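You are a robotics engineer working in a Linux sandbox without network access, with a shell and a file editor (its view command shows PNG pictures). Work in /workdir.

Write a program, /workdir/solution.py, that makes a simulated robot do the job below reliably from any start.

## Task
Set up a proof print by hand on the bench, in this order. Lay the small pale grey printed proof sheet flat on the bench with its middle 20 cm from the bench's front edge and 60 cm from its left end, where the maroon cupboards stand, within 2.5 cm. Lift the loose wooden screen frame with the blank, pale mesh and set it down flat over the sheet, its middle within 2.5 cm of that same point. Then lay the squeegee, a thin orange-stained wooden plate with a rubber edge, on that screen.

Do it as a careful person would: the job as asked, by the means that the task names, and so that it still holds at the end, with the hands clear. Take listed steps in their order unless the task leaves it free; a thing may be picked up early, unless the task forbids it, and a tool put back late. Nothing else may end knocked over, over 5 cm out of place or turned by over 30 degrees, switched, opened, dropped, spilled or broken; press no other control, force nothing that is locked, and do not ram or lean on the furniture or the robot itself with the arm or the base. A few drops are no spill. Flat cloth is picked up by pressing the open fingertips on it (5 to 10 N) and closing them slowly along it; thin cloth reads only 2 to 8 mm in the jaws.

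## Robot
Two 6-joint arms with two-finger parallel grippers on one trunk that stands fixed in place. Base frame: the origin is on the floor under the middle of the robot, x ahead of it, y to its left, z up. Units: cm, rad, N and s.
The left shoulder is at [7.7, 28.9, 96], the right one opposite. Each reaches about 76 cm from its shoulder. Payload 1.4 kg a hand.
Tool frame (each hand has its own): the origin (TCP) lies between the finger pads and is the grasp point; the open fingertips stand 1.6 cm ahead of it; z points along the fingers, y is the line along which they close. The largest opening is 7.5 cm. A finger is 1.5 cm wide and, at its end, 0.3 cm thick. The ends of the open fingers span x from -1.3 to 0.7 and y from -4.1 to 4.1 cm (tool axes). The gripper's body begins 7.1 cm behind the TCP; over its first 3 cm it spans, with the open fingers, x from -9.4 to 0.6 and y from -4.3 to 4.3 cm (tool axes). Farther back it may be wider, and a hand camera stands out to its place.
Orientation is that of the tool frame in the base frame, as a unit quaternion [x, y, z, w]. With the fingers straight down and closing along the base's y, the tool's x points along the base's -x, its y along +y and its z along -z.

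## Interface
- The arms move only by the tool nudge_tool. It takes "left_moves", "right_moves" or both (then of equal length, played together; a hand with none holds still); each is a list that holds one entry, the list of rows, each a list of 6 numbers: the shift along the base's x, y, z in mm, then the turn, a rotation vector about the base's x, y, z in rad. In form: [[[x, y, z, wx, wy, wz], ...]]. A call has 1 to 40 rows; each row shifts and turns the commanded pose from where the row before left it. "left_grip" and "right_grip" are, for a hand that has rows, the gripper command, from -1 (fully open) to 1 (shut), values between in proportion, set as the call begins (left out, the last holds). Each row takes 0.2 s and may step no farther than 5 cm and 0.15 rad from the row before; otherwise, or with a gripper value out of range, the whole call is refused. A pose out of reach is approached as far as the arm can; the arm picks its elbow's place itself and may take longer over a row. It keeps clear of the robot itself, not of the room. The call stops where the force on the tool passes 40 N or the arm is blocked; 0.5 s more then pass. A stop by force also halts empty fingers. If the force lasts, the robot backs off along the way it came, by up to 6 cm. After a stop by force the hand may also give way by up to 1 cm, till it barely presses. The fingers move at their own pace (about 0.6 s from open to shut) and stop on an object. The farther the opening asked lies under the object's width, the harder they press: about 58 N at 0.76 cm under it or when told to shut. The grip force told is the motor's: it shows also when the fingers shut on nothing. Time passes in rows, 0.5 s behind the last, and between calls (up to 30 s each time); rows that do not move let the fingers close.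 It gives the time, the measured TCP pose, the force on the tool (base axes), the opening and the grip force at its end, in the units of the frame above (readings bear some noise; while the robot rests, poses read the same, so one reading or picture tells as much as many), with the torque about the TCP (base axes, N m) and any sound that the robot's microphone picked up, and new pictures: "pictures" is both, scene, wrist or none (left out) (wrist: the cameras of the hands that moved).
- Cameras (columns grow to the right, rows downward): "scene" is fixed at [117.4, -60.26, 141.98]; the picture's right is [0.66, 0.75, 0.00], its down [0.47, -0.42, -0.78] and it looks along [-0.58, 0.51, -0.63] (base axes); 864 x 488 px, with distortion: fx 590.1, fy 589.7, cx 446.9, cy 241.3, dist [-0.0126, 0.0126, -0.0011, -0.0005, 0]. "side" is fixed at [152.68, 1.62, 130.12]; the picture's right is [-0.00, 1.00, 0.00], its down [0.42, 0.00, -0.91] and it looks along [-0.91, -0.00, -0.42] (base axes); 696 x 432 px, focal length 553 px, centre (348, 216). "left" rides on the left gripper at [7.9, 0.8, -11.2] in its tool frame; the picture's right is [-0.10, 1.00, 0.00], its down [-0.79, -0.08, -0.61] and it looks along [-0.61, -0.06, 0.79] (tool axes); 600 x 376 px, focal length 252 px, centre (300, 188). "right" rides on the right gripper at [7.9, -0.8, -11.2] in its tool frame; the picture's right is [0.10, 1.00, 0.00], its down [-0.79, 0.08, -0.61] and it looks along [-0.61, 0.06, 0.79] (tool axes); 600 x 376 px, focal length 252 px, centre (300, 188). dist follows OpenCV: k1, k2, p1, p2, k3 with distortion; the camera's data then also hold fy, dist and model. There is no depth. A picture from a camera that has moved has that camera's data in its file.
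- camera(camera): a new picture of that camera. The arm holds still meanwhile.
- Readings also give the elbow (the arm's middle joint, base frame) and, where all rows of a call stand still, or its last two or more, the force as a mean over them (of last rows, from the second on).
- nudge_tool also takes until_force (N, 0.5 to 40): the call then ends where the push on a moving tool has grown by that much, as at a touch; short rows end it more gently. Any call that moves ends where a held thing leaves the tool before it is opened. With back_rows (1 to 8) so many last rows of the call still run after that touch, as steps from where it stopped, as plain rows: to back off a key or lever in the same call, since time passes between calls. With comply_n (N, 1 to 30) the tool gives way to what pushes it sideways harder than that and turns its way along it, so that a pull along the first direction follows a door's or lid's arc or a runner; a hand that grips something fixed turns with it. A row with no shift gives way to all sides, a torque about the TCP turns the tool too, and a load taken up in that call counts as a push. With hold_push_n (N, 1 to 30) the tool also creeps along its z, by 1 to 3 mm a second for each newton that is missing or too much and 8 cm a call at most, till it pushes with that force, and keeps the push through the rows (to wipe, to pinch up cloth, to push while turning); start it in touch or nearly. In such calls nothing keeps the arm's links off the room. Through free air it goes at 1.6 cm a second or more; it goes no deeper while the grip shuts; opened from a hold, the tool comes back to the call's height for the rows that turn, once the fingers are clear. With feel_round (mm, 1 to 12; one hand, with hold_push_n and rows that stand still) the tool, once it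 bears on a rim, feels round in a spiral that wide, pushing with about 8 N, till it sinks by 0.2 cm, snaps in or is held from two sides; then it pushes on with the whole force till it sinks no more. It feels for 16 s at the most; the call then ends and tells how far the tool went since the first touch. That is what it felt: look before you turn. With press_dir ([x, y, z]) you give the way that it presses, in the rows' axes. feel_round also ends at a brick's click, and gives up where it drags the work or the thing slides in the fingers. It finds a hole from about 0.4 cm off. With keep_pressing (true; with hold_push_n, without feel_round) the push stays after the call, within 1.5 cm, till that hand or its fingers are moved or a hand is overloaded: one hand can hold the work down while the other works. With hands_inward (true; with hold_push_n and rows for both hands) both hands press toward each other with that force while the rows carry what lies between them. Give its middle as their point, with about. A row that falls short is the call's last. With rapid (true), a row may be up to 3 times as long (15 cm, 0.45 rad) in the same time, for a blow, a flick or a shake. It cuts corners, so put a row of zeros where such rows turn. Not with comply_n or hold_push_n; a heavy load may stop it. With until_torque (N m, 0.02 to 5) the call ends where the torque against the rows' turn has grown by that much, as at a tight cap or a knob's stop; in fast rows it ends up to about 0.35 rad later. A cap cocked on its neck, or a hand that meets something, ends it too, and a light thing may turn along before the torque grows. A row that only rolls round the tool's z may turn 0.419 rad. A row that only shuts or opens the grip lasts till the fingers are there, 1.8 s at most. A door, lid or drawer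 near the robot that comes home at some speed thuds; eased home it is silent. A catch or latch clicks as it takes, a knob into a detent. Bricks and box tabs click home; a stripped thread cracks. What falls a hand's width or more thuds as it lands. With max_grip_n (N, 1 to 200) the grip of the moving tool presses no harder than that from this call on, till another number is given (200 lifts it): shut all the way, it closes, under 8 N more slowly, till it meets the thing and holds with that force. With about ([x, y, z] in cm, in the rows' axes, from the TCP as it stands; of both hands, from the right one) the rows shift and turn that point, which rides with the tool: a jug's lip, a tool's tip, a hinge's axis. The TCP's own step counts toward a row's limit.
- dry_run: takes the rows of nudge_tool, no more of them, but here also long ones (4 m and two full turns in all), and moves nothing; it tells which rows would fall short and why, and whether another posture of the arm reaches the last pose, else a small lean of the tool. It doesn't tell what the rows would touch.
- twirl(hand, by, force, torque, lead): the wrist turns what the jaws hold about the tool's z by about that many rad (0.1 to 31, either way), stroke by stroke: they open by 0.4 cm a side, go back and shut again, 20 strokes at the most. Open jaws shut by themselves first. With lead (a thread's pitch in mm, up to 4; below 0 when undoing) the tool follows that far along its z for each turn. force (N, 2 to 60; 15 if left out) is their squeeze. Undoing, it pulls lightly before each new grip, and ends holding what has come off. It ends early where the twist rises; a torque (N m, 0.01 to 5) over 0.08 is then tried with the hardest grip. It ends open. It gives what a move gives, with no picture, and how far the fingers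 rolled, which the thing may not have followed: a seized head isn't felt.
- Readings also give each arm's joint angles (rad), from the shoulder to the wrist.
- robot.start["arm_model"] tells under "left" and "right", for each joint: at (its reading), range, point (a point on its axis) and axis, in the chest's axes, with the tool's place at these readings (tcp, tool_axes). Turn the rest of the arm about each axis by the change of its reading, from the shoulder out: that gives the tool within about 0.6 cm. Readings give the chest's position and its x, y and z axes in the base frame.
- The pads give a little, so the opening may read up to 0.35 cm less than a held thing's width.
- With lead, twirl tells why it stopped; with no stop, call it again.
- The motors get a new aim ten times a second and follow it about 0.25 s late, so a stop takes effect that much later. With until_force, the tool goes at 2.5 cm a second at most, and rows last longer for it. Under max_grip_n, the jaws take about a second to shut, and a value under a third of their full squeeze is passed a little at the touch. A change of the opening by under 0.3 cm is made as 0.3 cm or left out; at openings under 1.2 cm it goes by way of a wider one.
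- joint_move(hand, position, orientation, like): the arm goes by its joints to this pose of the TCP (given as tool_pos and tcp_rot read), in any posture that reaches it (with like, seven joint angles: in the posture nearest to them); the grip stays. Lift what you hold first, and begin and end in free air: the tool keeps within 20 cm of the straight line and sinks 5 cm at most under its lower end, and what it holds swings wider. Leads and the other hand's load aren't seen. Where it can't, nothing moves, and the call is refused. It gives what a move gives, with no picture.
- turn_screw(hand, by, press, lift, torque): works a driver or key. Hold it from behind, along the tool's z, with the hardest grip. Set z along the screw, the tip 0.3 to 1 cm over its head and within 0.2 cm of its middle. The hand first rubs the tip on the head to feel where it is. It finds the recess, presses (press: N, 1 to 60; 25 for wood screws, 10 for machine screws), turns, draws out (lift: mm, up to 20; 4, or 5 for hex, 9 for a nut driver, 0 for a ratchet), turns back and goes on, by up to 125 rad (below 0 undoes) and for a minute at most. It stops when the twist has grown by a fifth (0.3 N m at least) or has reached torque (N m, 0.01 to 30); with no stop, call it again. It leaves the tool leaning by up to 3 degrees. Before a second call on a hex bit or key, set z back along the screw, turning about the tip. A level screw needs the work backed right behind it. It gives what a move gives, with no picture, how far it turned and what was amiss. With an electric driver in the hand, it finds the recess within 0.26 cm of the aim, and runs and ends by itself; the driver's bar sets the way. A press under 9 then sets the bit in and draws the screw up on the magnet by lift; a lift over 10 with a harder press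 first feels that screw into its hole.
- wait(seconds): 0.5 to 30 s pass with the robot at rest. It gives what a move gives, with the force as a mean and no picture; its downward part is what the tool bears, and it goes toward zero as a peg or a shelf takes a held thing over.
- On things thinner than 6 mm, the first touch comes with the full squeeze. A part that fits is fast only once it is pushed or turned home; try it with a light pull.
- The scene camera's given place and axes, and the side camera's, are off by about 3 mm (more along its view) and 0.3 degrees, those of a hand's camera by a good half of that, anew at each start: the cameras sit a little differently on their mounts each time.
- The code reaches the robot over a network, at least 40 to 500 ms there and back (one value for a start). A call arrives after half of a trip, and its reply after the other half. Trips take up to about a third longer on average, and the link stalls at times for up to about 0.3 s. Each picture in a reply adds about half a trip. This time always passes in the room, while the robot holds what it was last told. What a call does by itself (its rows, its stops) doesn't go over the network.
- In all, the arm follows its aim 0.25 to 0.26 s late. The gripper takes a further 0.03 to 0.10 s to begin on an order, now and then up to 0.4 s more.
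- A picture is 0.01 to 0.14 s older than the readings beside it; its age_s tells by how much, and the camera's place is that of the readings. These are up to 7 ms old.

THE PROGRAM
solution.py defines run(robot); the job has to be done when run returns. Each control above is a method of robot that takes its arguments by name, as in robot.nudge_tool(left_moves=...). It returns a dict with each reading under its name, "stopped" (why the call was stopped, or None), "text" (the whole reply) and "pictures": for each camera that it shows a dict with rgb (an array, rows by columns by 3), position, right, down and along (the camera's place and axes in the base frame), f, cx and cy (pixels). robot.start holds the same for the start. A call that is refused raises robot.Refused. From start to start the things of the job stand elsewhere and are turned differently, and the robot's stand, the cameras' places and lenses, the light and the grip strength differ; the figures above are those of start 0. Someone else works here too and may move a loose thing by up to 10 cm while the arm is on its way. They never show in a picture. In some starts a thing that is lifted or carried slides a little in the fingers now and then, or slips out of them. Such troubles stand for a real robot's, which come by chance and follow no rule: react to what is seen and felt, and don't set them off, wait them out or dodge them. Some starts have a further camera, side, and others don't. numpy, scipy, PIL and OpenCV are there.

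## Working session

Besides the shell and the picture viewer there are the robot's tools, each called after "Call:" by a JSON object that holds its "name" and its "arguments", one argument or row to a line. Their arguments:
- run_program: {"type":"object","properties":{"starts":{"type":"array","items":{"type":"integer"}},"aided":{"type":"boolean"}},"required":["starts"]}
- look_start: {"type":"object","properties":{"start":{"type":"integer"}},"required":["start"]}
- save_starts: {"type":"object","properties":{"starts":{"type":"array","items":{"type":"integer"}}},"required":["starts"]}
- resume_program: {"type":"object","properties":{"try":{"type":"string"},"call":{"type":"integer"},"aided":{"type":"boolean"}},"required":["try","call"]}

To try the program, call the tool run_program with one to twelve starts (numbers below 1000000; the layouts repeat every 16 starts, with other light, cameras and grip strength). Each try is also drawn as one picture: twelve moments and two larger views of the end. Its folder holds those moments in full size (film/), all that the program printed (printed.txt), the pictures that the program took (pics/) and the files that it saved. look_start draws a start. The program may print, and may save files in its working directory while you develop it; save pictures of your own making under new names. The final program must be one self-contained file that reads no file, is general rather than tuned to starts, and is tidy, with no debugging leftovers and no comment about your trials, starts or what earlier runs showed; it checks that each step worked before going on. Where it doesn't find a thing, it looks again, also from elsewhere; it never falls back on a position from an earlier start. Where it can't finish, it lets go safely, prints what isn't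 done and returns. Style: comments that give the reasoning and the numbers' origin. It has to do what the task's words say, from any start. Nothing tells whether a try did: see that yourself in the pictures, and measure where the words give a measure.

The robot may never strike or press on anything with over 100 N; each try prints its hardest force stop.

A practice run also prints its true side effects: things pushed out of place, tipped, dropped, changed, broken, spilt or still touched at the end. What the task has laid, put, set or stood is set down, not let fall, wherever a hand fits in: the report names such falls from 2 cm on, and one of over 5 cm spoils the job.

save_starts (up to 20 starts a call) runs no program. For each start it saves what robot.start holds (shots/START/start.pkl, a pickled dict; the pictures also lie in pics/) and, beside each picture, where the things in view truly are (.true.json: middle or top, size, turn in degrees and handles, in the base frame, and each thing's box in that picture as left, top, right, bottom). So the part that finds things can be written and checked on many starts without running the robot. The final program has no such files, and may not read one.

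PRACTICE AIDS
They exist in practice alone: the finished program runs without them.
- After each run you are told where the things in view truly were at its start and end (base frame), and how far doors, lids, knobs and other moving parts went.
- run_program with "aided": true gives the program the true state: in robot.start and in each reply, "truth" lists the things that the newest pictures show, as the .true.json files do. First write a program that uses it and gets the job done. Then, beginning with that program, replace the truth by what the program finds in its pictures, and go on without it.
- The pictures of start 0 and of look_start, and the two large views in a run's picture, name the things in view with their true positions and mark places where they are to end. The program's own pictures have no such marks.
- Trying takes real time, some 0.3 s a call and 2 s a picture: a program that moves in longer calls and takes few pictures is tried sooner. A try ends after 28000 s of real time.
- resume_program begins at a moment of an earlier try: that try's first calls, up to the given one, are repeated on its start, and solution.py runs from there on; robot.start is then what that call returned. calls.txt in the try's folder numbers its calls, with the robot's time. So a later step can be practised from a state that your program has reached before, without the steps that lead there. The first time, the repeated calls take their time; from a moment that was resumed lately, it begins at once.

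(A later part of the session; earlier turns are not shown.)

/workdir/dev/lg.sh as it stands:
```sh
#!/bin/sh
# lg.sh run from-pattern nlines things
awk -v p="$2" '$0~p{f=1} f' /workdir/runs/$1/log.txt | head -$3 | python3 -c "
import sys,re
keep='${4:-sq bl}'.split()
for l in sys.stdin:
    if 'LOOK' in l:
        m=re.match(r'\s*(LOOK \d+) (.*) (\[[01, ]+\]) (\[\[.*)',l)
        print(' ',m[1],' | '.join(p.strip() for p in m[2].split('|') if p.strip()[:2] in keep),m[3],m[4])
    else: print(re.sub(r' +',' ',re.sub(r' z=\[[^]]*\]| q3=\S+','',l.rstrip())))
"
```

Call:
{"name": "run_program", "arguments": {
  "starts": [3204,3205,3206,3207,3208,3209,3210,3211,3212,3213,3214,3215]
}}

```text
start 3204: the program ran to its end; ended at 192 s after 172 calls; force stops 0; side effects: none; picture: runs/019_start3204/film.png
truly, at the start (base frame, cm): proof sheet middle [45.0, 31.0, 75.1], its own corners [[37.5, 34.5, 75.0], [38.6, 25.8, 75.0], [52.5, 27.5, 75.0], [51.4, 36.2, 75.0]], 100% lying open; front bench strip top [47.5, 17.0, 75.0], turned -90.0 degrees; blank spare screen middle [60.3, -11.6, 76.6], turned 0.0 degrees; stained squeegee middle [50.9, 45.0, 79.8], turned -90.0 degrees; wooden offcut middle [53.0, 46.0, 77.0], turned -90.0 degrees; left bench drawer middle [52.5, 28.5, 59.6], slid to 0.0 (shut 0.0, open 32.0)
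truly, at the end (base frame, cm): proof sheet middle [55.1, 21.1, 75.0], its own corners [[47.5, 24.5, 75.0], [48.8, 15.8, 75.0], [62.6, 17.8, 75.0], [61.4, 26.5, 75.0]], 100% lying open; front bench strip top [47.5, 17.0, 75.0], turned -90.0 degrees; blank spare screen middle [54.8, 21.0, 76.6], turned 0.0 degrees; stained squeegee middle [57.9, 18.6, 76.1], turned -91.0 degrees; wooden offcut middle [52.2, 46.0, 77.0], turned -90.0 degrees
truly, parts that move: left bench drawer slides from 0 (shut) to 320 (open) mm: 0 at the start, 0 to 0 on the way, 0 at the end; press lamp switch turns from -12 (shut) to 12 (open) degrees: -12 at the start, -12 to -12 on the way, -12 at the end
Trying again, because the squeegee is not where it was.
The proof print is set up.

start 3205: the program ran to its end; ended at 170 s after 119 calls; force stops 0; side effects: none; picture: runs/019_start3205/film.png
truly, at the start (base frame, cm): proof sheet middle [50.0, 21.0, 75.1], its own corners [[42.5, 24.5, 75.0], [43.6, 15.8, 75.0], [57.5, 17.5, 75.0], [56.4, 26.2, 75.0]], 100% lying open; front bench strip top [52.5, 7.0, 75.0], turned -90.0 degrees; blank spare screen middle [55.6, -26.2, 76.6], turned 0.0 degrees; stained squeegee middle [55.9, 35.0, 79.8], turned -90.0 degrees; wooden offcut middle [58.0, 36.0, 77.0], turned -90.0 degrees; left bench drawer middle [57.5, 18.5, 59.6], slid to 0.0 (shut 0.0, open 32.0); rubber band middle [63.2, -52.5, 75.2]
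truly, at the end (base frame, cm): proof sheet middle [60.5, 11.6, 75.0], its own corners [[53.0, 15.2, 75.0], [54.0, 6.5, 75.0], [67.9, 8.0, 75.0], [66.9, 16.8, 75.0]], 100% lying open; front bench strip top [52.5, 7.0, 75.0], turned -90.0 degrees; blank spare screen middle [59.7, 11.5, 76.6], turned 0.0 degrees; stained squeegee middle [66.4, 9.4, 76.1], turned -92.0 degrees; wooden offcut middle [58.0, 36.0, 77.0], turned -90.0 degrees
truly, parts that move: left bench drawer slides from 0 (shut) to 320 (open) mm: 0 at the start, 0 to 0 on the way, 0 at the end; press lamp switch turns from -12 (shut) to 12 (open) degrees: -12 at the start, -12 to -12 on the way, -12 at the end
The proof print is set up.

start 3206: the program ran to its end; ended at 136 s after 107 calls; force stops 0; side effects: none; picture: runs/019_start3206/film.png
truly, at the start (base frame, cm): proof sheet middle [45.0, 21.0, 75.1], its own corners [[37.5, 24.5, 75.0], [38.6, 15.8, 75.0], [52.5, 17.5, 75.0], [51.4, 26.2, 75.0]], 100% lying open; front bench strip top [47.5, 7.0, 75.0], turned -90.0 degrees; blank spare screen middle [58.4, -11.0, 76.6], turned 0.0 degrees; stained squeegee middle [50.9, 35.0, 79.8], turned -90.0 degrees; wooden offcut middle [53.0, 36.0, 77.0], turned -90.0 degrees
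truly, at the end (base frame, cm): proof sheet middle [55.6, 11.2, 75.0], its own corners [[48.1, 14.8, 75.0], [49.1, 6.0, 75.0], [63.0, 7.7, 75.0], [62.0, 16.4, 75.0]], 100% lying open; front bench strip top [47.5, 7.0, 75.0], turned -90.0 degrees; blank spare screen middle [54.8, 11.2, 76.6], turned 0.0 degrees; stained squeegee middle [58.9, 8.8, 76.1], turned -94.0 degrees; wooden offcut middle [53.0, 36.0, 77.0], turned -90.0 degrees
truly, parts that move: left bench drawer slides from 0 (shut) to 320 (open) mm: 0 at the start, 0 to 0 on the way, 0 at the end
The proof print is set up.

start 3207: the program ran to its end; ended at 128 s after 106 calls; force stops 0; side effects: none; picture: runs/019_start3207/film.png
truly, at the start (base frame, cm): proof sheet middle [45.0, 26.0, 75.1], its own corners [[37.5, 29.5, 75.0], [38.6, 20.8, 75.0], [52.5, 22.5, 75.0], [51.4, 31.2, 75.0]], 100% lying open; front bench strip top [47.5, 12.0, 75.0], turned -90.0 degrees; blank spare screen middle [47.9, -16.9, 76.6], turned 0.0 degrees; stained squeegee middle [50.9, 40.0, 79.8], turned -90.0 degrees; wooden offcut middle [53.0, 41.0, 77.0], turned -90.0 degrees
truly, at the end (base frame, cm): proof sheet middle [55.3, 16.3, 75.0], its own corners [[47.8, 19.7, 75.0], [48.9, 11.0, 75.0], [62.8, 12.8, 75.0], [61.7, 21.6, 75.0]], 100% lying open; front bench strip top [47.5, 12.0, 75.0], turned -90.0 degrees; blank spare screen middle [55.0, 16.0, 76.6], turned 0.0 degrees; stained squeegee middle [59.1, 13.4, 76.1], turned -94.0 degrees; wooden offcut middle [52.9, 41.0, 77.0], turned -90.0 degrees
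truly, parts that move: left bench drawer slides from 0 (shut) to 320 (open) mm: 0 at the start, 0 to 0 on the way, 0 at the end
The proof print is set up.

start 3208: the program ran to its end; ended at 178 s after 169 calls; force stops 0; side effects: none; picture: runs/019_start3208/film.png
truly, at the start (base frame, cm): proof sheet middle [50.0, 26.0, 75.1], its own corners [[42.5, 29.5, 75.0], [43.6, 20.8, 75.0], [57.5, 22.5, 75.0], [56.4, 31.2, 75.0]], 100% lying open; front bench strip top [52.5, 12.0, 75.0], turned -90.0 degrees; blank spare screen middle [58.7, -24.2, 76.6], turned 0.0 degrees; stained squeegee middle [55.9, 40.0, 79.8], turned -90.0 degrees; rubber band middle [63.2, -47.4, 75.2]
truly, at the end (base frame, cm): proof sheet middle [59.7, 16.6, 75.0], its own corners [[52.2, 20.2, 75.0], [53.2, 11.5, 75.0], [67.1, 13.0, 75.0], [66.2, 21.7, 75.0]], 100% lying open; front bench strip top [52.5, 12.0, 75.0], turned -90.0 degrees; blank spare screen middle [60.1, 16.3, 76.6], turned 0.0 degrees; stained squeegee middle [63.9, 13.9, 76.1], turned -96.0 degrees; wooden offcut middle [57.9, 41.0, 77.0], turned -90.0 degrees
truly, parts that move: left bench drawer slides from 0 (shut) to 320 (open) mm: 0 at the start, 0 to 0 on the way, 0 at the end; press lamp switch turns from -12 (shut) to 12 (open) degrees: -12 at the start, -12 to -12 on the way, -12 at the end
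The proof print is set up.

start 3209: the program ran to its end; ended at 150 s after 137 calls; force stops 0; side effects: none; picture: runs/019_start3209/film.png
truly, at the start (base frame, cm): proof sheet middle [50.0, 26.0, 75.1], its own corners [[42.5, 29.5, 75.0], [43.6, 20.8, 75.0], [57.5, 22.5, 75.0], [56.4, 31.2, 75.0]], 100% lying open; front bench strip top [52.5, 12.0, 75.0], turned -90.0 degrees; blank spare screen middle [56.5, -12.8, 76.6], turned 0.0 degrees; stained squeegee middle [55.9, 40.0, 79.8], turned -90.0 degrees; wooden offcut middle [58.0, 41.0, 77.0], turned -90.0 degrees
truly, at the end (base frame, cm): proof sheet middle [60.8, 16.3, 75.0], its own corners [[53.3, 19.8, 75.0], [54.4, 11.1, 75.0], [68.3, 12.8, 75.0], [67.2, 21.5, 75.0]], 100% lying open; front bench strip top [52.5, 12.0, 75.0], turned -90.0 degrees; blank spare screen middle [60.0, 16.0, 76.6], turned 0.0 degrees; stained squeegee middle [64.6, 13.9, 76.1], turned -89.0 degrees; wooden offcut middle [57.9, 41.0, 77.0], turned -90.0 degrees
truly, parts that move: left bench drawer slides from 0 (shut) to 320 (open) mm: 0 at the start, 0 to 0 on the way, 0 at the end
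Trying again, because the squeegee is not where it was.
The proof print is set up.

start 3210: the program ran to its end; ended at 147 s after 108 calls; force stops 0; side effects: none; picture: runs/019_start3210/film.png
truly, at the start (base frame, cm): proof sheet middle [45.0, 26.0, 75.1], its own corners [[37.5, 29.5, 75.0], [38.6, 20.8, 75.0], [52.5, 22.5, 75.0], [51.4, 31.2, 75.0]], 100% lying open; front bench strip top [47.5, 12.0, 75.0], turned -90.0 degrees; blank spare screen middle [54.0, -25.0, 76.6], turned 0.0 degrees; stained squeegee middle [50.9, 40.0, 79.8], turned -90.0 degrees; wooden offcut middle [53.0, 41.0, 77.0], turned -90.0 degrees; left bench drawer middle [52.5, 23.5, 59.6], slid to 0.0 (shut 0.0, open 32.0)
truly, at the end (base frame, cm): proof sheet middle [55.2, 16.2, 75.0], its own corners [[47.7, 19.6, 75.0], [48.8, 10.9, 75.0], [62.7, 12.7, 75.0], [61.5, 21.5, 75.0]], 100% lying open; front bench strip top [47.5, 12.0, 75.0], turned -90.0 degrees; blank spare screen middle [54.9, 15.9, 76.6], turned 0.0 degrees; stained squeegee middle [58.2, 13.4, 76.1], turned -91.0 degrees; wooden offcut middle [52.9, 41.0, 77.0], turned -90.0 degrees
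truly, parts that move: left bench drawer slides from 0 (shut) to 320 (open) mm: 0 at the start, 0 to 0 on the way, 0 at the end; press lamp switch turns from -12 (shut) to 12 (open) degrees: -12 at the start, -12 to -12 on the way, -12 at the end
The proof print is set up.

start 3211: the program ran to its end; ended at 148 s after 128 calls; force stops 0; side effects: none; picture: runs/019_start3211/film.png
truly, at the start (base frame, cm): proof sheet middle [45.0, 26.0, 75.1], its own corners [[37.5, 29.5, 75.0], [38.6, 20.8, 75.0], [52.5, 22.5, 75.0], [51.4, 31.2, 75.0]], 100% lying open; front bench strip top [47.5, 12.0, 75.0], turned -90.0 degrees; blank spare screen middle [60.3, -4.1, 76.6], turned 0.0 degrees; stained squeegee middle [50.9, 40.0, 79.8], turned -90.0 degrees; wooden offcut middle [53.0, 41.0, 77.0], turned -90.0 degrees; left bench drawer middle [52.5, 23.5, 59.6], slid to 0.0 (shut 0.0, open 32.0)
truly, at the end (base frame, cm): proof sheet middle [55.2, 15.9, 75.0], its own corners [[47.7, 19.3, 75.0], [48.8, 10.6, 75.0], [62.7, 12.4, 75.0], [61.6, 21.1, 75.0]], 100% lying open; front bench strip top [47.5, 12.0, 75.0], turned -90.0 degrees; blank spare screen middle [55.2, 15.9, 76.6], turned 0.0 degrees; stained squeegee middle [59.3, 13.6, 76.1], turned -89.0 degrees; wooden offcut middle [52.9, 41.0, 77.0], turned -90.0 degrees
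truly, parts that move: left bench drawer slides from 0 (shut) to 320 (open) mm: 0 at the start, 0 to 0 on the way, 0 at the end
Trying again, because the left arm was stopped: stopped in row 1 (left hand): the held thing left the tool; the commanded pose is now the measured one.
The proof print is set up.

start 3212: the program ran to its end; ended at 182 s after 144 calls; force stops 0; side effects: none; picture: runs/019_start3212/film.png
truly, at the start (base frame, cm): proof sheet middle [45.0, 31.0, 75.1], its own corners [[37.5, 34.5, 75.0], [38.6, 25.8, 75.0], [52.5, 27.5, 75.0], [51.4, 36.2, 75.0]], 100% lying open; front bench strip top [47.5, 17.0, 75.0], turned -90.0 degrees; blank spare screen middle [56.7, -15.9, 76.6], turned 0.0 degrees; stained squeegee middle [50.9, 45.0, 79.8], turned -90.0 degrees; wooden offcut middle [53.0, 46.0, 77.0], turned -90.0 degrees; left bench drawer middle [52.5, 28.5, 59.6], slid to 0.0 (shut 0.0, open 32.0)
truly, at the end (base frame, cm): proof sheet middle [55.2, 21.5, 75.0], its own corners [[47.5, 24.6, 75.0], [49.1, 15.9, 75.0], [62.8, 18.4, 75.0], [61.3, 27.1, 75.0]], 100% lying open; front bench strip top [47.5, 17.0, 75.0], turned -90.0 degrees; blank spare screen middle [54.9, 21.6, 76.6], turned 0.0 degrees; stained squeegee middle [59.5, 19.5, 76.1], turned -91.0 degrees; wooden offcut middle [53.0, 46.0, 77.0], turned -90.0 degrees
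truly, parts that move: left bench drawer slides from 0 (shut) to 320 (open) mm: 0 at the start, 0 to 0 on the way, 0 at the end; press lamp switch turns from -12 (shut) to 12 (open) degrees: -12 at the start, -12 to -12 on the way, -12 at the end
The proof print is set up.

start 3213: the program ran to its end; ended at 161 s after 109 calls; force stops 0; side effects: none; picture: runs/019_start3213/film.png
truly, at the start (base frame, cm): proof sheet middle [45.0, 31.0, 75.1], its own corners [[37.5, 34.5, 75.0], [38.6, 25.8, 75.0], [52.5, 27.5, 75.0], [51.4, 36.2, 75.0]], 100% lying open; front bench strip top [47.5, 17.0, 75.0], turned -90.0 degrees; blank spare screen middle [59.9, -1.5, 76.6], turned 0.0 degrees; stained squeegee middle [50.9, 45.0, 79.8], turned -90.0 degrees; wooden offcut middle [53.0, 46.0, 77.0], turned -90.0 degrees; left bench drawer middle [52.5, 28.5, 59.6], slid to 0.0 (shut 0.0, open 32.0)
truly, at the end (base frame, cm): proof sheet middle [55.4, 21.5, 75.0], its own corners [[47.9, 25.0, 75.0], [49.0, 16.3, 75.0], [62.8, 18.0, 75.0], [61.8, 26.7, 75.0]], 100% lying open; front bench strip top [47.5, 17.0, 75.0], turned -90.0 degrees; blank spare screen middle [54.9, 21.4, 76.6], turned 0.0 degrees; stained squeegee middle [58.7, 19.1, 76.1], turned -92.0 degrees; wooden offcut middle [53.0, 46.0, 77.0], turned -90.0 degrees
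truly, parts that move: left bench drawer slides from 0 (shut) to 320 (open) mm: 0 at the start, 0 to 0 on the way, 0 at the end
The proof print is set up.

start 3214: the program ran to its end; ended at 125 s after 105 calls; force stops 0; side effects: none; picture: runs/019_start3214/film.png
truly, at the start (base frame, cm): proof sheet middle [45.0, 26.0, 75.1], its own corners [[37.5, 29.5, 75.0], [38.6, 20.8, 75.0], [52.5, 22.5, 75.0], [51.4, 31.2, 75.0]], 100% lying open; front bench strip top [47.5, 12.0, 75.0], turned -90.0 degrees; blank spare screen middle [60.9, -17.6, 76.6], turned 0.0 degrees; stained squeegee middle [50.9, 40.0, 79.8], turned -90.0 degrees; wooden offcut middle [53.0, 41.0, 77.0], turned -90.0 degrees; rubber band middle [58.2, -47.5, 75.2]
truly, at the end (base frame, cm): proof sheet middle [55.1, 16.0, 75.0], its own corners [[47.6, 19.5, 75.0], [48.7, 10.8, 75.0], [62.6, 12.5, 75.0], [61.5, 21.3, 75.0]], 100% lying open; front bench strip top [47.5, 12.0, 75.0], turned -90.0 degrees; blank spare screen middle [55.0, 15.8, 76.6], turned 0.0 degrees; stained squeegee middle [57.4, 13.6, 76.1], turned -94.0 degrees; wooden offcut middle [52.9, 41.0, 77.0], turned -90.0 degrees
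truly, parts that move: left bench drawer slides from 0 (shut) to 320 (open) mm: 0 at the start, 0 to 0 on the way, 0 at the end; press lamp switch turns from -12 (shut) to 12 (open) degrees: -12 at the start, -12 to -12 on the way, -12 at the end
The proof print is set up.

start 3215: the program ran to its end; ended at 151 s after 105 calls; force stops 0; side effects: none; picture: runs/019_start3215/film.png
truly, at the start (base frame, cm): proof sheet middle [50.0, 21.0, 75.1], its own corners [[42.5, 24.5, 75.0], [43.6, 15.8, 75.0], [57.5, 17.5, 75.0], [56.4, 26.2, 75.0]], 100% lying open; front bench strip top [52.5, 7.0, 75.0], turned -90.0 degrees; blank spare screen middle [62.0, -26.1, 76.6], turned 0.0 degrees; stained squeegee middle [55.9, 35.0, 79.8], turned -90.0 degrees
truly, at the end (base frame, cm): proof sheet middle [60.6, 11.4, 75.0], its own corners [[53.1, 15.0, 75.0], [54.2, 6.3, 75.0], [68.1, 7.9, 75.0], [67.0, 16.6, 75.0]], 100% lying open; front bench strip top [52.5, 7.0, 75.0], turned -90.0 degrees; blank spare screen middle [59.4, 11.2, 76.6], turned 0.0 degrees; stained squeegee middle [64.5, 9.0, 76.1], turned -93.0 degrees; wooden offcut middle [57.9, 36.0, 77.0], turned -90.0 degrees
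truly, parts that move: left bench drawer slides from 0 (shut) to 320 (open) mm: 0 at the start, 0 to 0 on the way, 0 at the end; press lamp switch turns from -12 (shut) to 12 (open) degrees: -12 at the start, -12 to -12 on the way, -12 at the end
The proof print is set up.
```

View /workdir/runs/019_start3211/film.png

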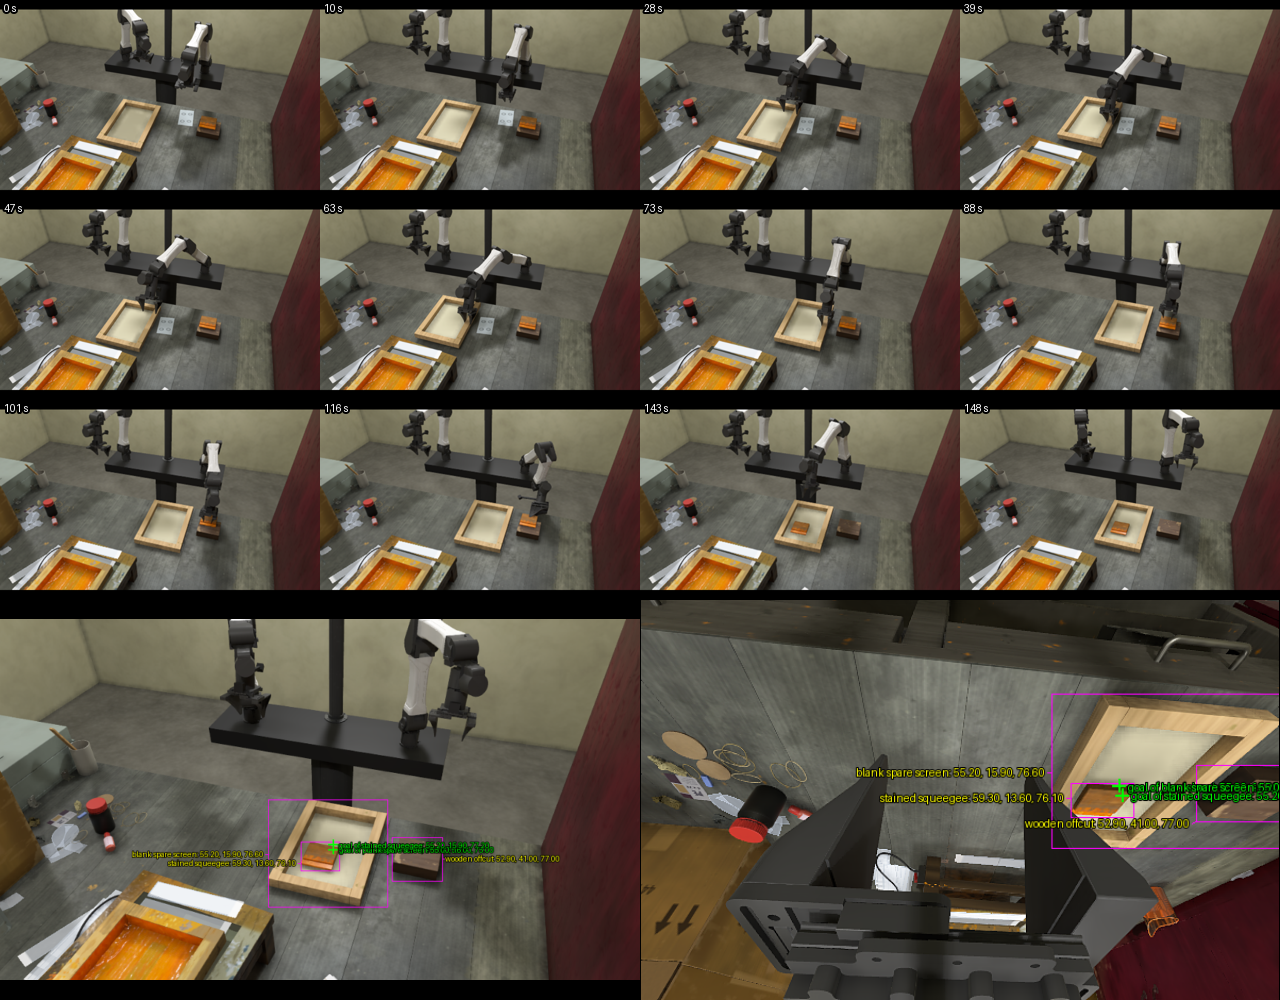

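Call:
{"name": "run_program", "arguments": {
  "starts": [48000,48001,48002,48003,713456,713457,713458,713459,90565,90568,90570,90575]
}}

```text
start 48000: the program ran to its end; ended at 171 s after 148 calls; force stops 0; side effects: none; picture: runs/020_start48000/film.png
truly, at the start (base frame, cm): proof sheet middle [55.0, 21.0, 75.1], its own corners [[47.5, 24.5, 75.0], [48.6, 15.7, 75.0], [62.5, 17.5, 75.0], [61.4, 26.2, 75.0]], 100% lying open; front bench strip top [57.5, 7.0, 75.0], turned -90.0 degrees; blank spare screen middle [63.5, -23.7, 76.6], turned 0.0 degrees; stained squeegee middle [60.9, 35.0, 79.8], turned -90.0 degrees; wooden offcut middle [63.0, 36.0, 77.0], turned -90.0 degrees; left bench drawer middle [62.5, 18.5, 59.6], slid to 0.0 (shut 0.0, open 32.0)
truly, at the end (base frame, cm): proof sheet middle [65.2, 11.2, 75.0], its own corners [[57.8, 14.9, 75.0], [58.7, 6.1, 75.0], [72.6, 7.5, 75.0], [71.7, 16.3, 75.0]], 100% lying open; front bench strip top [57.5, 7.0, 75.0], turned -90.0 degrees; blank spare screen middle [65.0, 11.2, 76.6], turned 0.0 degrees; stained squeegee middle [67.8, 9.0, 76.1], turned -92.0 degrees; wooden offcut middle [63.0, 36.0, 77.0], turned -90.0 degrees
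truly, parts that move: left bench drawer slides from 0 (shut) to 320 (open) mm: 0 at the start, 0 to 0 on the way, 0 at the end; press lamp switch turns from -12 (shut) to 12 (open) degrees: -12 at the start, -12 to -12 on the way, -12 at the end
The proof print is set up.

start 48001: the program ran to its end; ended at 157 s after 109 calls; force stops 0; side effects: none; picture: runs/020_start48001/film.png
truly, at the start (base frame, cm): proof sheet middle [50.0, 31.0, 75.1], its own corners [[42.5, 34.5, 75.0], [43.6, 25.8, 75.0], [57.5, 27.5, 75.0], [56.4, 36.2, 75.0]], 100% lying open; front bench strip top [52.5, 17.0, 75.0], turned -90.0 degrees; blank spare screen middle [54.2, -7.8, 76.6], turned 0.0 degrees; stained squeegee middle [55.9, 45.0, 79.8], turned -90.0 degrees
truly, at the end (base frame, cm): proof sheet middle [60.6, 21.3, 75.0], its own corners [[53.0, 24.7, 75.0], [54.2, 16.0, 75.0], [68.1, 17.9, 75.0], [66.9, 26.6, 75.0]], 100% lying open; front bench strip top [52.5, 17.0, 75.0], turned -90.0 degrees; blank spare screen middle [60.0, 20.8, 76.6], turned 0.0 degrees; stained squeegee middle [63.3, 18.7, 76.1], turned -90.0 degrees; wooden offcut middle [58.0, 46.0, 77.0], turned -90.0 degrees
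truly, parts that move: left bench drawer slides from 0 (shut) to 320 (open) mm: 0 at the start, 0 to 0 on the way, 0 at the end
The proof print is set up.

start 48002: the program ran to its end; ended at 219 s after 183 calls; force stops 0; side effects: none; picture: runs/020_start48002/film.png
truly, at the start (base frame, cm): proof sheet middle [50.0, 31.0, 75.1], its own corners [[42.5, 34.5, 75.0], [43.6, 25.8, 75.0], [57.5, 27.5, 75.0], [56.4, 36.2, 75.0]], 100% lying open; front bench strip top [52.5, 17.0, 75.0], turned -90.0 degrees; blank spare screen middle [60.3, 3.4, 76.6], turned 0.0 degrees; stained squeegee middle [55.9, 45.0, 79.8], turned -90.0 degrees; wooden offcut middle [58.0, 46.0, 77.0], turned -90.0 degrees; left bench drawer middle [57.5, 28.5, 59.6], slid to 0.0 (shut 0.0, open 32.0)
truly, at the end (base frame, cm): proof sheet middle [59.3, 20.9, 75.0], its own corners [[51.9, 24.6, 75.0], [52.8, 15.8, 75.0], [66.7, 17.3, 75.0], [65.8, 26.0, 75.0]], 100% lying open; front bench strip top [52.5, 17.0, 75.0], turned -90.0 degrees; blank spare screen middle [59.8, 20.9, 76.6], turned 0.0 degrees; stained squeegee middle [63.5, 19.0, 76.1], turned -89.0 degrees; wooden offcut middle [58.0, 46.0, 77.0], turned -90.0 degrees
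truly, parts that move: left bench drawer slides from 0 (shut) to 320 (open) mm: 0 at the start, 0 to 0 on the way, 0 at the end
Trying again, because the left arm was stopped: stopped in row 8 (left hand): the held thing left the tool; the commanded pose is now the measured one.
The proof print is set up.

start 48003: the program ran to its end; ended at 197 s after 162 calls; force stops 0; side effects: none; picture: runs/020_start48003/film.png
truly, at the start (base frame, cm): proof sheet middle [50.0, 26.0, 75.1], its own corners [[42.5, 29.5, 75.0], [43.6, 20.8, 75.0], [57.5, 22.5, 75.0], [56.4, 31.2, 75.0]], 100% lying open; front bench strip top [52.5, 12.0, 75.0], turned -90.0 degrees; blank spare screen middle [55.8, -25.1, 76.6], turned 0.0 degrees; stained squeegee middle [55.9, 40.0, 79.8], turned -90.0 degrees; wooden offcut middle [58.0, 41.0, 77.0], turned -90.0 degrees
truly, at the end (base frame, cm): proof sheet middle [60.2, 16.6, 75.0], its own corners [[52.7, 20.1, 75.0], [53.8, 11.4, 75.0], [67.7, 13.1, 75.0], [66.5, 21.9, 75.0]], 100% lying open; front bench strip top [52.5, 12.0, 75.0], turned -90.0 degrees; blank spare screen middle [59.7, 16.2, 76.6], turned 0.0 degrees; stained squeegee middle [64.5, 13.6, 76.1], turned -96.0 degrees; wooden offcut middle [57.9, 41.0, 77.0], turned -90.0 degrees
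truly, parts that move: left bench drawer slides from 0 (shut) to 320 (open) mm: 0 at the start, 0 to 0 on the way, 0 at the end; press lamp switch turns from -12 (shut) to 12 (open) degrees: -12 at the start, -12 to -12 on the way, -12 at the end
The proof print is set up.

start 713456: the program ran to its end; ended at 193 s after 147 calls; force stops 0; side effects: none; picture: runs/020_start713456/film.png
truly, at the start (base frame, cm): proof sheet middle [55.0, 21.0, 75.1], its own corners [[47.5, 24.5, 75.0], [48.6, 15.8, 75.0], [62.5, 17.5, 75.0], [61.4, 26.2, 75.0]], 100% lying open; front bench strip top [57.5, 7.0, 75.0], turned -90.0 degrees; blank spare screen middle [63.5, -23.7, 76.6], turned 0.0 degrees; stained squeegee middle [60.9, 35.0, 79.8], turned -90.0 degrees
truly, at the end (base frame, cm): proof sheet middle [65.5, 10.0, 75.0], its own corners [[58.1, 13.6, 75.0], [59.0, 4.9, 75.0], [72.9, 6.4, 75.0], [72.0, 15.1, 75.0]], 100% lying open; front bench strip top [57.5, 7.0, 75.0], turned -90.0 degrees; blank spare screen middle [64.9, 9.9, 76.6], turned 0.0 degrees; stained squeegee middle [67.8, 7.9, 76.1], turned -92.0 degrees; wooden offcut middle [63.0, 36.0, 77.0], turned -90.0 degrees
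truly, parts that move: left bench drawer slides from 0 (shut) to 320 (open) mm: 0 at the start, 0 to 0 on the way, 0 at the end; press lamp switch turns from -12 (shut) to 12 (open) degrees: -12 at the start, -12 to -12 on the way, -12 at the end
The proof print is set up.

start 713457: the program ran to its end; ended at 132 s after 102 calls; force stops 0; side effects: none; picture: runs/020_start713457/film.png
truly, at the start (base frame, cm): proof sheet middle [50.0, 31.0, 75.1], its own corners [[42.5, 34.5, 75.0], [43.6, 25.8, 75.0], [57.5, 27.5, 75.0], [56.4, 36.2, 75.0]], 100% lying open; front bench strip top [52.5, 17.0, 75.0], turned -90.0 degrees; blank spare screen middle [54.2, -7.8, 76.6], turned 0.0 degrees; stained squeegee middle [55.9, 45.0, 79.8], turned -90.0 degrees; wooden offcut middle [58.0, 46.0, 77.0], turned -90.0 degrees; left bench drawer middle [57.5, 28.5, 59.6], slid to 0.0 (shut 0.0, open 32.0)
truly, at the end (base frame, cm): proof sheet middle [60.6, 21.3, 75.0], its own corners [[53.1, 24.8, 75.0], [54.2, 16.1, 75.0], [68.1, 17.8, 75.0], [67.0, 26.6, 75.0]], 100% lying open; front bench strip top [52.5, 17.0, 75.0], turned -90.0 degrees; blank spare screen middle [60.0, 21.3, 76.6], turned 0.0 degrees; stained squeegee middle [63.7, 19.2, 76.1], turned -92.0 degrees; wooden offcut middle [57.9, 46.0, 77.0], turned -90.0 degrees
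truly, parts that move: left bench drawer slides from 0 (shut) to 320 (open) mm: 0 at the start, 0 to 0 on the way, 0 at the end
The proof print is set up.

start 713458: the program ran to its end; ended at 218 s after 164 calls; force stops 0; side effects: none; picture: runs/020_start713458/film.png
truly, at the start (base frame, cm): proof sheet middle [50.0, 31.0, 75.1], its own corners [[42.5, 34.5, 75.0], [43.6, 25.8, 75.0], [57.5, 27.5, 75.0], [56.4, 36.2, 75.0]], 100% lying open; front bench strip top [52.5, 17.0, 75.0], turned -90.0 degrees; blank spare screen middle [60.3, 3.4, 76.6], turned 0.0 degrees; stained squeegee middle [55.9, 45.0, 79.8], turned -90.0 degrees; wooden offcut middle [58.0, 46.0, 77.0], turned -90.0 degrees
truly, at the end (base frame, cm): proof sheet middle [59.3, 21.0, 75.0], its own corners [[51.9, 24.7, 75.0], [52.8, 16.0, 75.0], [66.7, 17.3, 75.0], [65.9, 26.1, 75.0]], 100% lying open; front bench strip top [52.5, 17.0, 75.0], turned -90.0 degrees; blank spare screen middle [60.2, 20.9, 76.6], turned 0.0 degrees; stained squeegee middle [62.7, 18.8, 76.1], turned -92.0 degrees; wooden offcut middle [57.9, 46.0, 77.0], turned -90.0 degrees
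truly, parts that move: left bench drawer slides from 0 (shut) to 320 (open) mm: 0 at the start, 0 to 0 on the way, 0 at the end
Trying again, because the left arm was stopped: stopped in row 3 (left hand): the held thing left the tool; the commanded pose is now the measured one.
The proof print is set up.

start 713459: the program ran to its end; ended at 191 s after 149 calls; force stops 0; side effects: none; picture: runs/020_start713459/film.png
truly, at the start (base frame, cm): proof sheet middle [50.0, 26.0, 75.1], its own corners [[42.5, 29.5, 75.0], [43.6, 20.8, 75.0], [57.5, 22.5, 75.0], [56.4, 31.2, 75.0]], 100% lying open; front bench strip top [52.5, 12.0, 75.0], turned -90.0 degrees; blank spare screen middle [55.8, -25.1, 76.6], turned 0.0 degrees; stained squeegee middle [55.9, 40.0, 79.8], turned -90.0 degrees
truly, at the end (base frame, cm): proof sheet middle [59.6, 16.5, 75.0], its own corners [[52.3, 20.3, 75.0], [53.0, 11.5, 75.0], [66.9, 12.7, 75.0], [66.2, 21.4, 75.0]], 100% lying open; front bench strip top [52.5, 12.0, 75.0], turned -90.0 degrees; blank spare screen middle [59.7, 15.9, 76.6], turned 0.0 degrees; stained squeegee middle [62.9, 14.5, 76.1], turned -93.0 degrees; wooden offcut middle [58.0, 41.0, 77.0], turned -90.0 degrees
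truly, parts that move: left bench drawer slides from 0 (shut) to 320 (open) mm: 0 at the start, 0 to 0 on the way, 0 at the end; press lamp switch turns from -12 (shut) to 12 (open) degrees: -12 at the start, -12 to -12 on the way, -12 at the end
The proof print is set up.

start 90565: the program ran to its end; ended at 130 s after 108 calls; force stops 0; side effects: none; picture: runs/020_start90565/film.png
truly, at the start (base frame, cm): proof sheet middle [50.0, 21.0, 75.1], its own corners [[42.5, 24.5, 75.0], [43.6, 15.8, 75.0], [57.5, 17.5, 75.0], [56.4, 26.2, 75.0]], 100% lying open; front bench strip top [52.5, 7.0, 75.0], turned -90.0 degrees; blank spare screen middle [55.6, -26.2, 76.6], turned 0.0 degrees; stained squeegee middle [55.9, 35.0, 79.8], turned -90.0 degrees; wooden offcut middle [58.0, 36.0, 77.0], turned -90.0 degrees; left bench drawer middle [57.5, 18.5, 59.6], slid to 0.0 (shut 0.0, open 32.0)
truly, at the end (base frame, cm): proof sheet middle [60.3, 11.5, 75.0], its own corners [[52.8, 15.1, 75.0], [53.9, 6.3, 75.0], [67.8, 8.0, 75.0], [66.7, 16.7, 75.0]], 100% lying open; front bench strip top [52.5, 7.0, 75.0], turned -90.0 degrees; blank spare screen middle [59.6, 11.1, 76.6], turned 0.0 degrees; stained squeegee middle [64.2, 9.2, 76.1], turned -96.0 degrees; wooden offcut middle [58.1, 36.0, 77.0], turned -91.0 degrees
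truly, parts that move: left bench drawer slides from 0 (shut) to 320 (open) mm: 0 at the start, 0 to 0 on the way, 0 at the end; press lamp switch turns from -12 (shut) to 12 (open) degrees: -12 at the start, -12 to -12 on the way, -12 at the end
The proof print is set up.

start 90568: the program ran to its end; ended at 196 s after 145 calls; force stops 0; side effects: none; picture: runs/020_start90568/film.png
truly, at the start (base frame, cm): proof sheet middle [50.0, 26.0, 75.1], its own corners [[42.5, 29.5, 75.0], [43.6, 20.8, 75.0], [57.5, 22.5, 75.0], [56.4, 31.2, 75.0]], 100% lying open; front bench strip top [52.5, 12.0, 75.0], turned -90.0 degrees; blank spare screen middle [58.7, -24.2, 76.6], turned 0.0 degrees; stained squeegee middle [55.9, 40.0, 79.8], turned -90.0 degrees; wooden offcut middle [58.0, 41.0, 77.0], turned -90.0 degrees; left bench drawer middle [57.5, 23.5, 59.6], slid to 0.0 (shut 0.0, open 32.0)
truly, at the end (base frame, cm): proof sheet middle [60.5, 16.7, 75.0], its own corners [[53.1, 20.3, 75.0], [54.1, 11.5, 75.0], [68.0, 13.2, 75.0], [67.0, 21.9, 75.0]], 100% lying open; front bench strip top [52.5, 12.0, 75.0], turned -90.0 degrees; blank spare screen middle [59.8, 16.6, 76.6], turned 1.0 degrees; stained squeegee middle [64.9, 14.1, 76.1], turned -94.0 degrees; wooden offcut middle [58.0, 41.0, 77.0], turned -90.0 degrees
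truly, parts that move: left bench drawer slides from 0 (shut) to 320 (open) mm: 0 at the start, 0 to 0 on the way, 0 at the end; press lamp switch turns from -12 (shut) to 12 (open) degrees: -12 at the start, -12 to -12 on the way, -12 at the end
The proof print is set up.

start 90570: the program ran to its end; ended at 148 s after 107 calls; force stops 0; side effects: none; picture: runs/020_start90570/film.png
truly, at the start (base frame, cm): proof sheet middle [45.0, 26.0, 75.1], its own corners [[37.5, 29.5, 75.0], [38.6, 20.8, 75.0], [52.5, 22.5, 75.0], [51.4, 31.2, 75.0]], 100% lying open; front bench strip top [47.5, 12.0, 75.0], turned -90.0 degrees; blank spare screen middle [54.0, -25.0, 76.6], turned 0.0 degrees; stained squeegee middle [50.9, 40.0, 79.8], turned -90.0 degrees; wooden offcut middle [53.0, 41.0, 77.0], turned -90.0 degrees; left bench drawer middle [52.5, 23.5, 59.6], slid to 0.0 (shut 0.0, open 32.0); rubber band middle [58.2, -47.5, 75.2]
truly, at the end (base frame, cm): proof sheet middle [55.1, 16.2, 75.0], its own corners [[47.6, 19.7, 75.0], [48.7, 11.0, 75.0], [62.6, 12.6, 75.0], [61.5, 21.4, 75.0]], 100% lying open; front bench strip top [47.5, 12.0, 75.0], turned -90.0 degrees; blank spare screen middle [54.9, 15.9, 76.6], turned 0.0 degrees; stained squeegee middle [58.5, 13.4, 76.1], turned -93.0 degrees; wooden offcut middle [52.9, 41.0, 77.0], turned -90.0 degrees
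truly, parts that move: left bench drawer slides from 0 (shut) to 320 (open) mm: 0 at the start, 0 to 0 on the way, 0 at the end; press lamp switch turns from -12 (shut) to 12 (open) degrees: -12 at the start, -12 to -12 on the way, -12 at the end
The proof print is set up.

start 90575: the program ran to its end; ended at 129 s after 108 calls; force stops 0; side effects: none; picture: runs/020_start90575/film.png
truly, at the start (base frame, cm): proof sheet middle [50.0, 21.0, 75.1], its own corners [[42.5, 24.5, 75.0], [43.6, 15.8, 75.0], [57.5, 17.5, 75.0], [56.4, 26.2, 75.0]], 100% lying open; front bench strip top [52.5, 7.0, 75.0], turned -90.0 degrees; blank spare screen middle [62.0, -26.1, 76.6], turned 0.0 degrees; stained squeegee middle [55.9, 35.0, 79.8], turned -90.0 degrees
truly, at the end (base frame, cm): proof sheet middle [60.7, 11.3, 75.0], its own corners [[53.3, 15.1, 75.0], [54.1, 6.3, 75.0], [68.0, 7.6, 75.0], [67.2, 16.4, 75.0]], 100% lying open; front bench strip top [52.5, 7.0, 75.0], turned -90.0 degrees; blank spare screen middle [59.4, 11.0, 76.6], turned 0.0 degrees; stained squeegee middle [64.9, 8.8, 76.1], turned -91.0 degrees; wooden offcut middle [58.0, 36.0, 77.0], turned -90.0 degrees
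truly, parts that move: left bench drawer slides from 0 (shut) to 320 (open) mm: 0 at the start, 0 to 0 on the way, 0 at the end; press lamp switch turns from -12 (shut) to 12 (open) degrees: -12 at the start, -12 to -12 on the way, -12 at the end
The proof print is set up.
```

```bash
cd /workdir && md5sum solution.py dev/final_a.py; for r in 019_start3211 020_start48002 020_start713458; do echo == $r; ls runs/$r; grep -n -i -B2 -A1 "left the tool" runs/$r/calls.txt | cut -c1-260; done; head -5 runs/020_start48002/calls.txt | cut -c1-200
```

```text
a18e60290f149a3e407d1462691a35f3  solution.py
a18e60290f149a3e407d1462691a35f3  dev/final_a.py
== 019_start3211
calls.txt
film
film.png
pics
printed.txt
solution.py
== 020_start48002
calls.txt
film
film.png
pics
printed.txt
solution.py
== 020_start713458
calls.txt
film
film.png
pics
printed.txt
solution.py
1 1.7 s nudge_tool
2 3.2 s nudge_tool
3 3.4 s camera
4 3.8 s camera
5 4.1 s camera
```

View /workdir/runs/020_start713458/film.png

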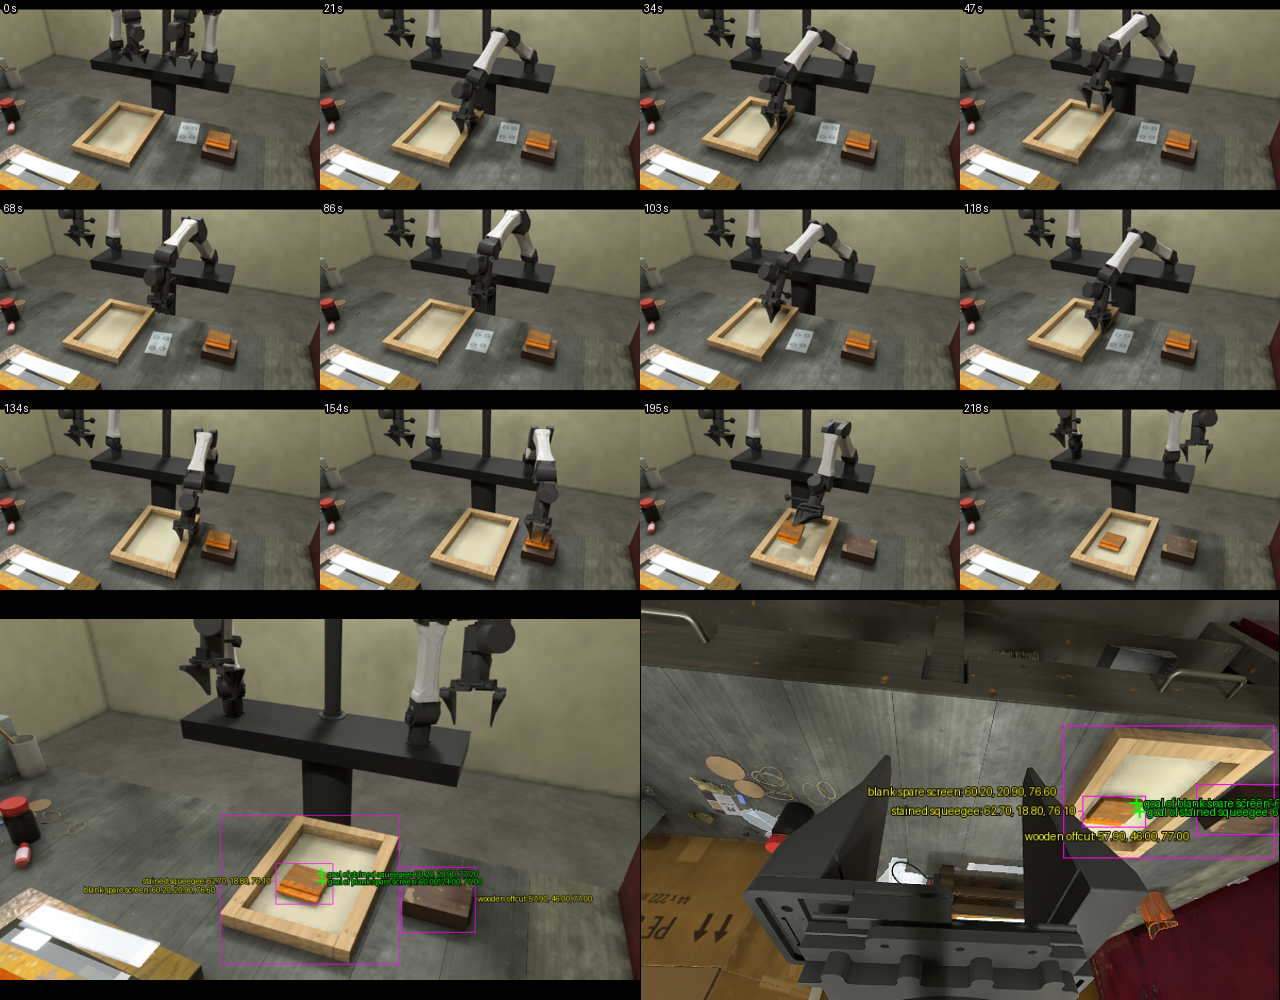

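```bash
cd /workdir/dev && ./lg.sh 017_start210 'STEP stage_frame' 24 "fr" | cut -c1-210; echo; grep -l "left the tool" ../runs/*/printed.txt | sed 's#../runs/##;s#/printed.txt##' | tr '\n' ' '; echo; ls -d ../runs/* | sed 's#../runs/##' | awk -F'start' '$2%16==2' | tr '\n' ' '
```

```text
STEP stage_frame
 7.5 r d=[ -3.4 -18.1 -3.4] a=3.4 -> p=[ 26.97 -36.12 99.98] aim-p=[-0. 0.1 -0. ] F=[2.0, 0.8, 2.8] w=7.51
 11.9 l d=[ 28.7 -29.4 -18.7] a=18.0 -> p=[57.34 14.56 87.3 ] aim-p=[ 0.3 -0.1 -0.5] F=[-9.8, 4.6, 0.4] w=7.51
 12.7 l d=[ 0.4 -0.2 -0.7] a=0.8 -> p=[57.72 14.44 86.54] aim-p=[ 0.3 -0.2 -0.4] F=[-5.0, 3.2, 0.5] w=7.51
  LOOK 2 fr+0.91 [60.7  2.9 76.6]0 [1, 1] [[-0.3, -1.0, 0.8, -1.5, -3.2, 0.8]]
 14.2 l d=[ 3.3 0.8 -5.7] a=3.4 -> p=[60.86 13.68 81.19] aim-p=[ 0.2 0.5 -0.5] F=[-2.1, -0.8, 1.3] w=7.51
 15.0 l d=[-0.1 0.7 -0.1] a=0.5 -> p=[61. 14.44 81.08] aim-p=[-0.1 0.4 -0.5] F=[7.0, -3.0, 0.3] w=7.51
 16.4 l d=[-0.3 -0.1 -3.5] a=0.6 -> p=[60.85 14.58 78.06] aim-p=[-0.2 0.2 -1. ] F=[5.0, -2.5, 0.5] w=7.51
 17.2 l d=[-0.1 -0.2 -0.5] a=0.7 -> p=[60.48 14.62 77.13] aim-p=[ 0. -0. -0.5] F=[-10.1, 3.5, 2.4] w=7.51
 19.6 l d=[0 0 0] a=0.0 -> p=[60.5 14.5 77.15] aim-p=[-0. 0.1 -0. ] F=[-5.3, 2.3, 1.3] w=2.99
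  LOOK 3 fr+0.92 [60.7  3.  76.6]0 [1, 1] [[-0.3, -1.2, 0.8, -1.5, -3.0, 0.5]]
 21.4 l d=[0. 0. 4.] a=0.0 -> p=[59.51 14.69 78.18] aim-p=[ 0.9 -0.2 2.9] F=[-2.0, -0.3, -6.0] w=2.99
 22.9 l d=[ 0.9 -0.4 3. ] a=3.0 -> p=[58.86 15.22 79.56] aim-p=[ 2.4 -1.1 4.5] F=[-7.6, 1.9, -6.4] w=2.99
 24.1 l d=[ 1.5 -0.9 1.6] a=5.1 -> p=[60.23 14.77 80.89] aim-p=[ 2.6 -1.6 4.7] F=[1.3, -0.3, -5.9] w=2.99
  LOOK 4 fr+0.98 [60.3  3.6 79.6][ 2. -1. -0.] [1, 1] [[-0.4, -1.0, 0.5, -1.0, -2.7, 0.6]]
 26.5 l d=[ 0. -5.3 -0.4] a=2.6 -> p=[62.63 8.77 84.82] aim-p=[0. 0. 0.] F=[1.2, 0.1, 0.1] w=0.0 stopped in row 4 (left hand): the held thing left the tool; the commanded pose is now the measured one
 28.1 l d=[0 0 0] a=0.0 -> p=[62.63 8.77 84.81] aim-p=[0. 0. 0.] F=[-4.7, 1.4, -0.3] w=2.52
 29.7 l d=[-2.2 0.2 2.7] a=0.0 -> p=[60.4 9.01 86.72] aim-p=[ 0. -0.1 0.8] F=[8.8, -2.5, -0.2] w=2.52
  LOOK 5 fr+0.95 [62.1 -0.7 76.6]1 [1, 1] [[-0.3, -1.0, 0.8, -1.7, -2.8, 0.6]]
STEP slide_sheet
 32.6 l d=[-13. 21.1 -1.2] a=19.1 -> p=[47.91 29.57 86.22] aim-p=[-0.3 0.4 0.4] F=[0.7, -0.2, -1.4] w=2.99
  LOOK 6 fr+0.97 [62.1 -0.7 76.6]1 [1, 1] [[0.0, -0.9, 0.7, -0.2, -3.7, 0.9]]
 34.4 l d=[-0.6 0.3 -5.8] a=2.2 -> p=[47.52 30.2 81.17] aim-p=[-0.2 0.2 -0.5] F=[1.0, -0.8, 2.2] w=2.99
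 35.2 l d=[ 0.1 -0.2 -0.9] a=0.9 -> p=[47.16 30.07 79.87] aim-p=[ 0.2 0.1 -0.1] F=[-3.1, -0.2, 0.7] w=2.99

012_start5 013_start5 014_start15 014_start3 014_start5 017_start208 017_start210 019_start3211 020_start48002 020_start713458 
008_start2 017_start210 020_start48002 020_start713458 
```

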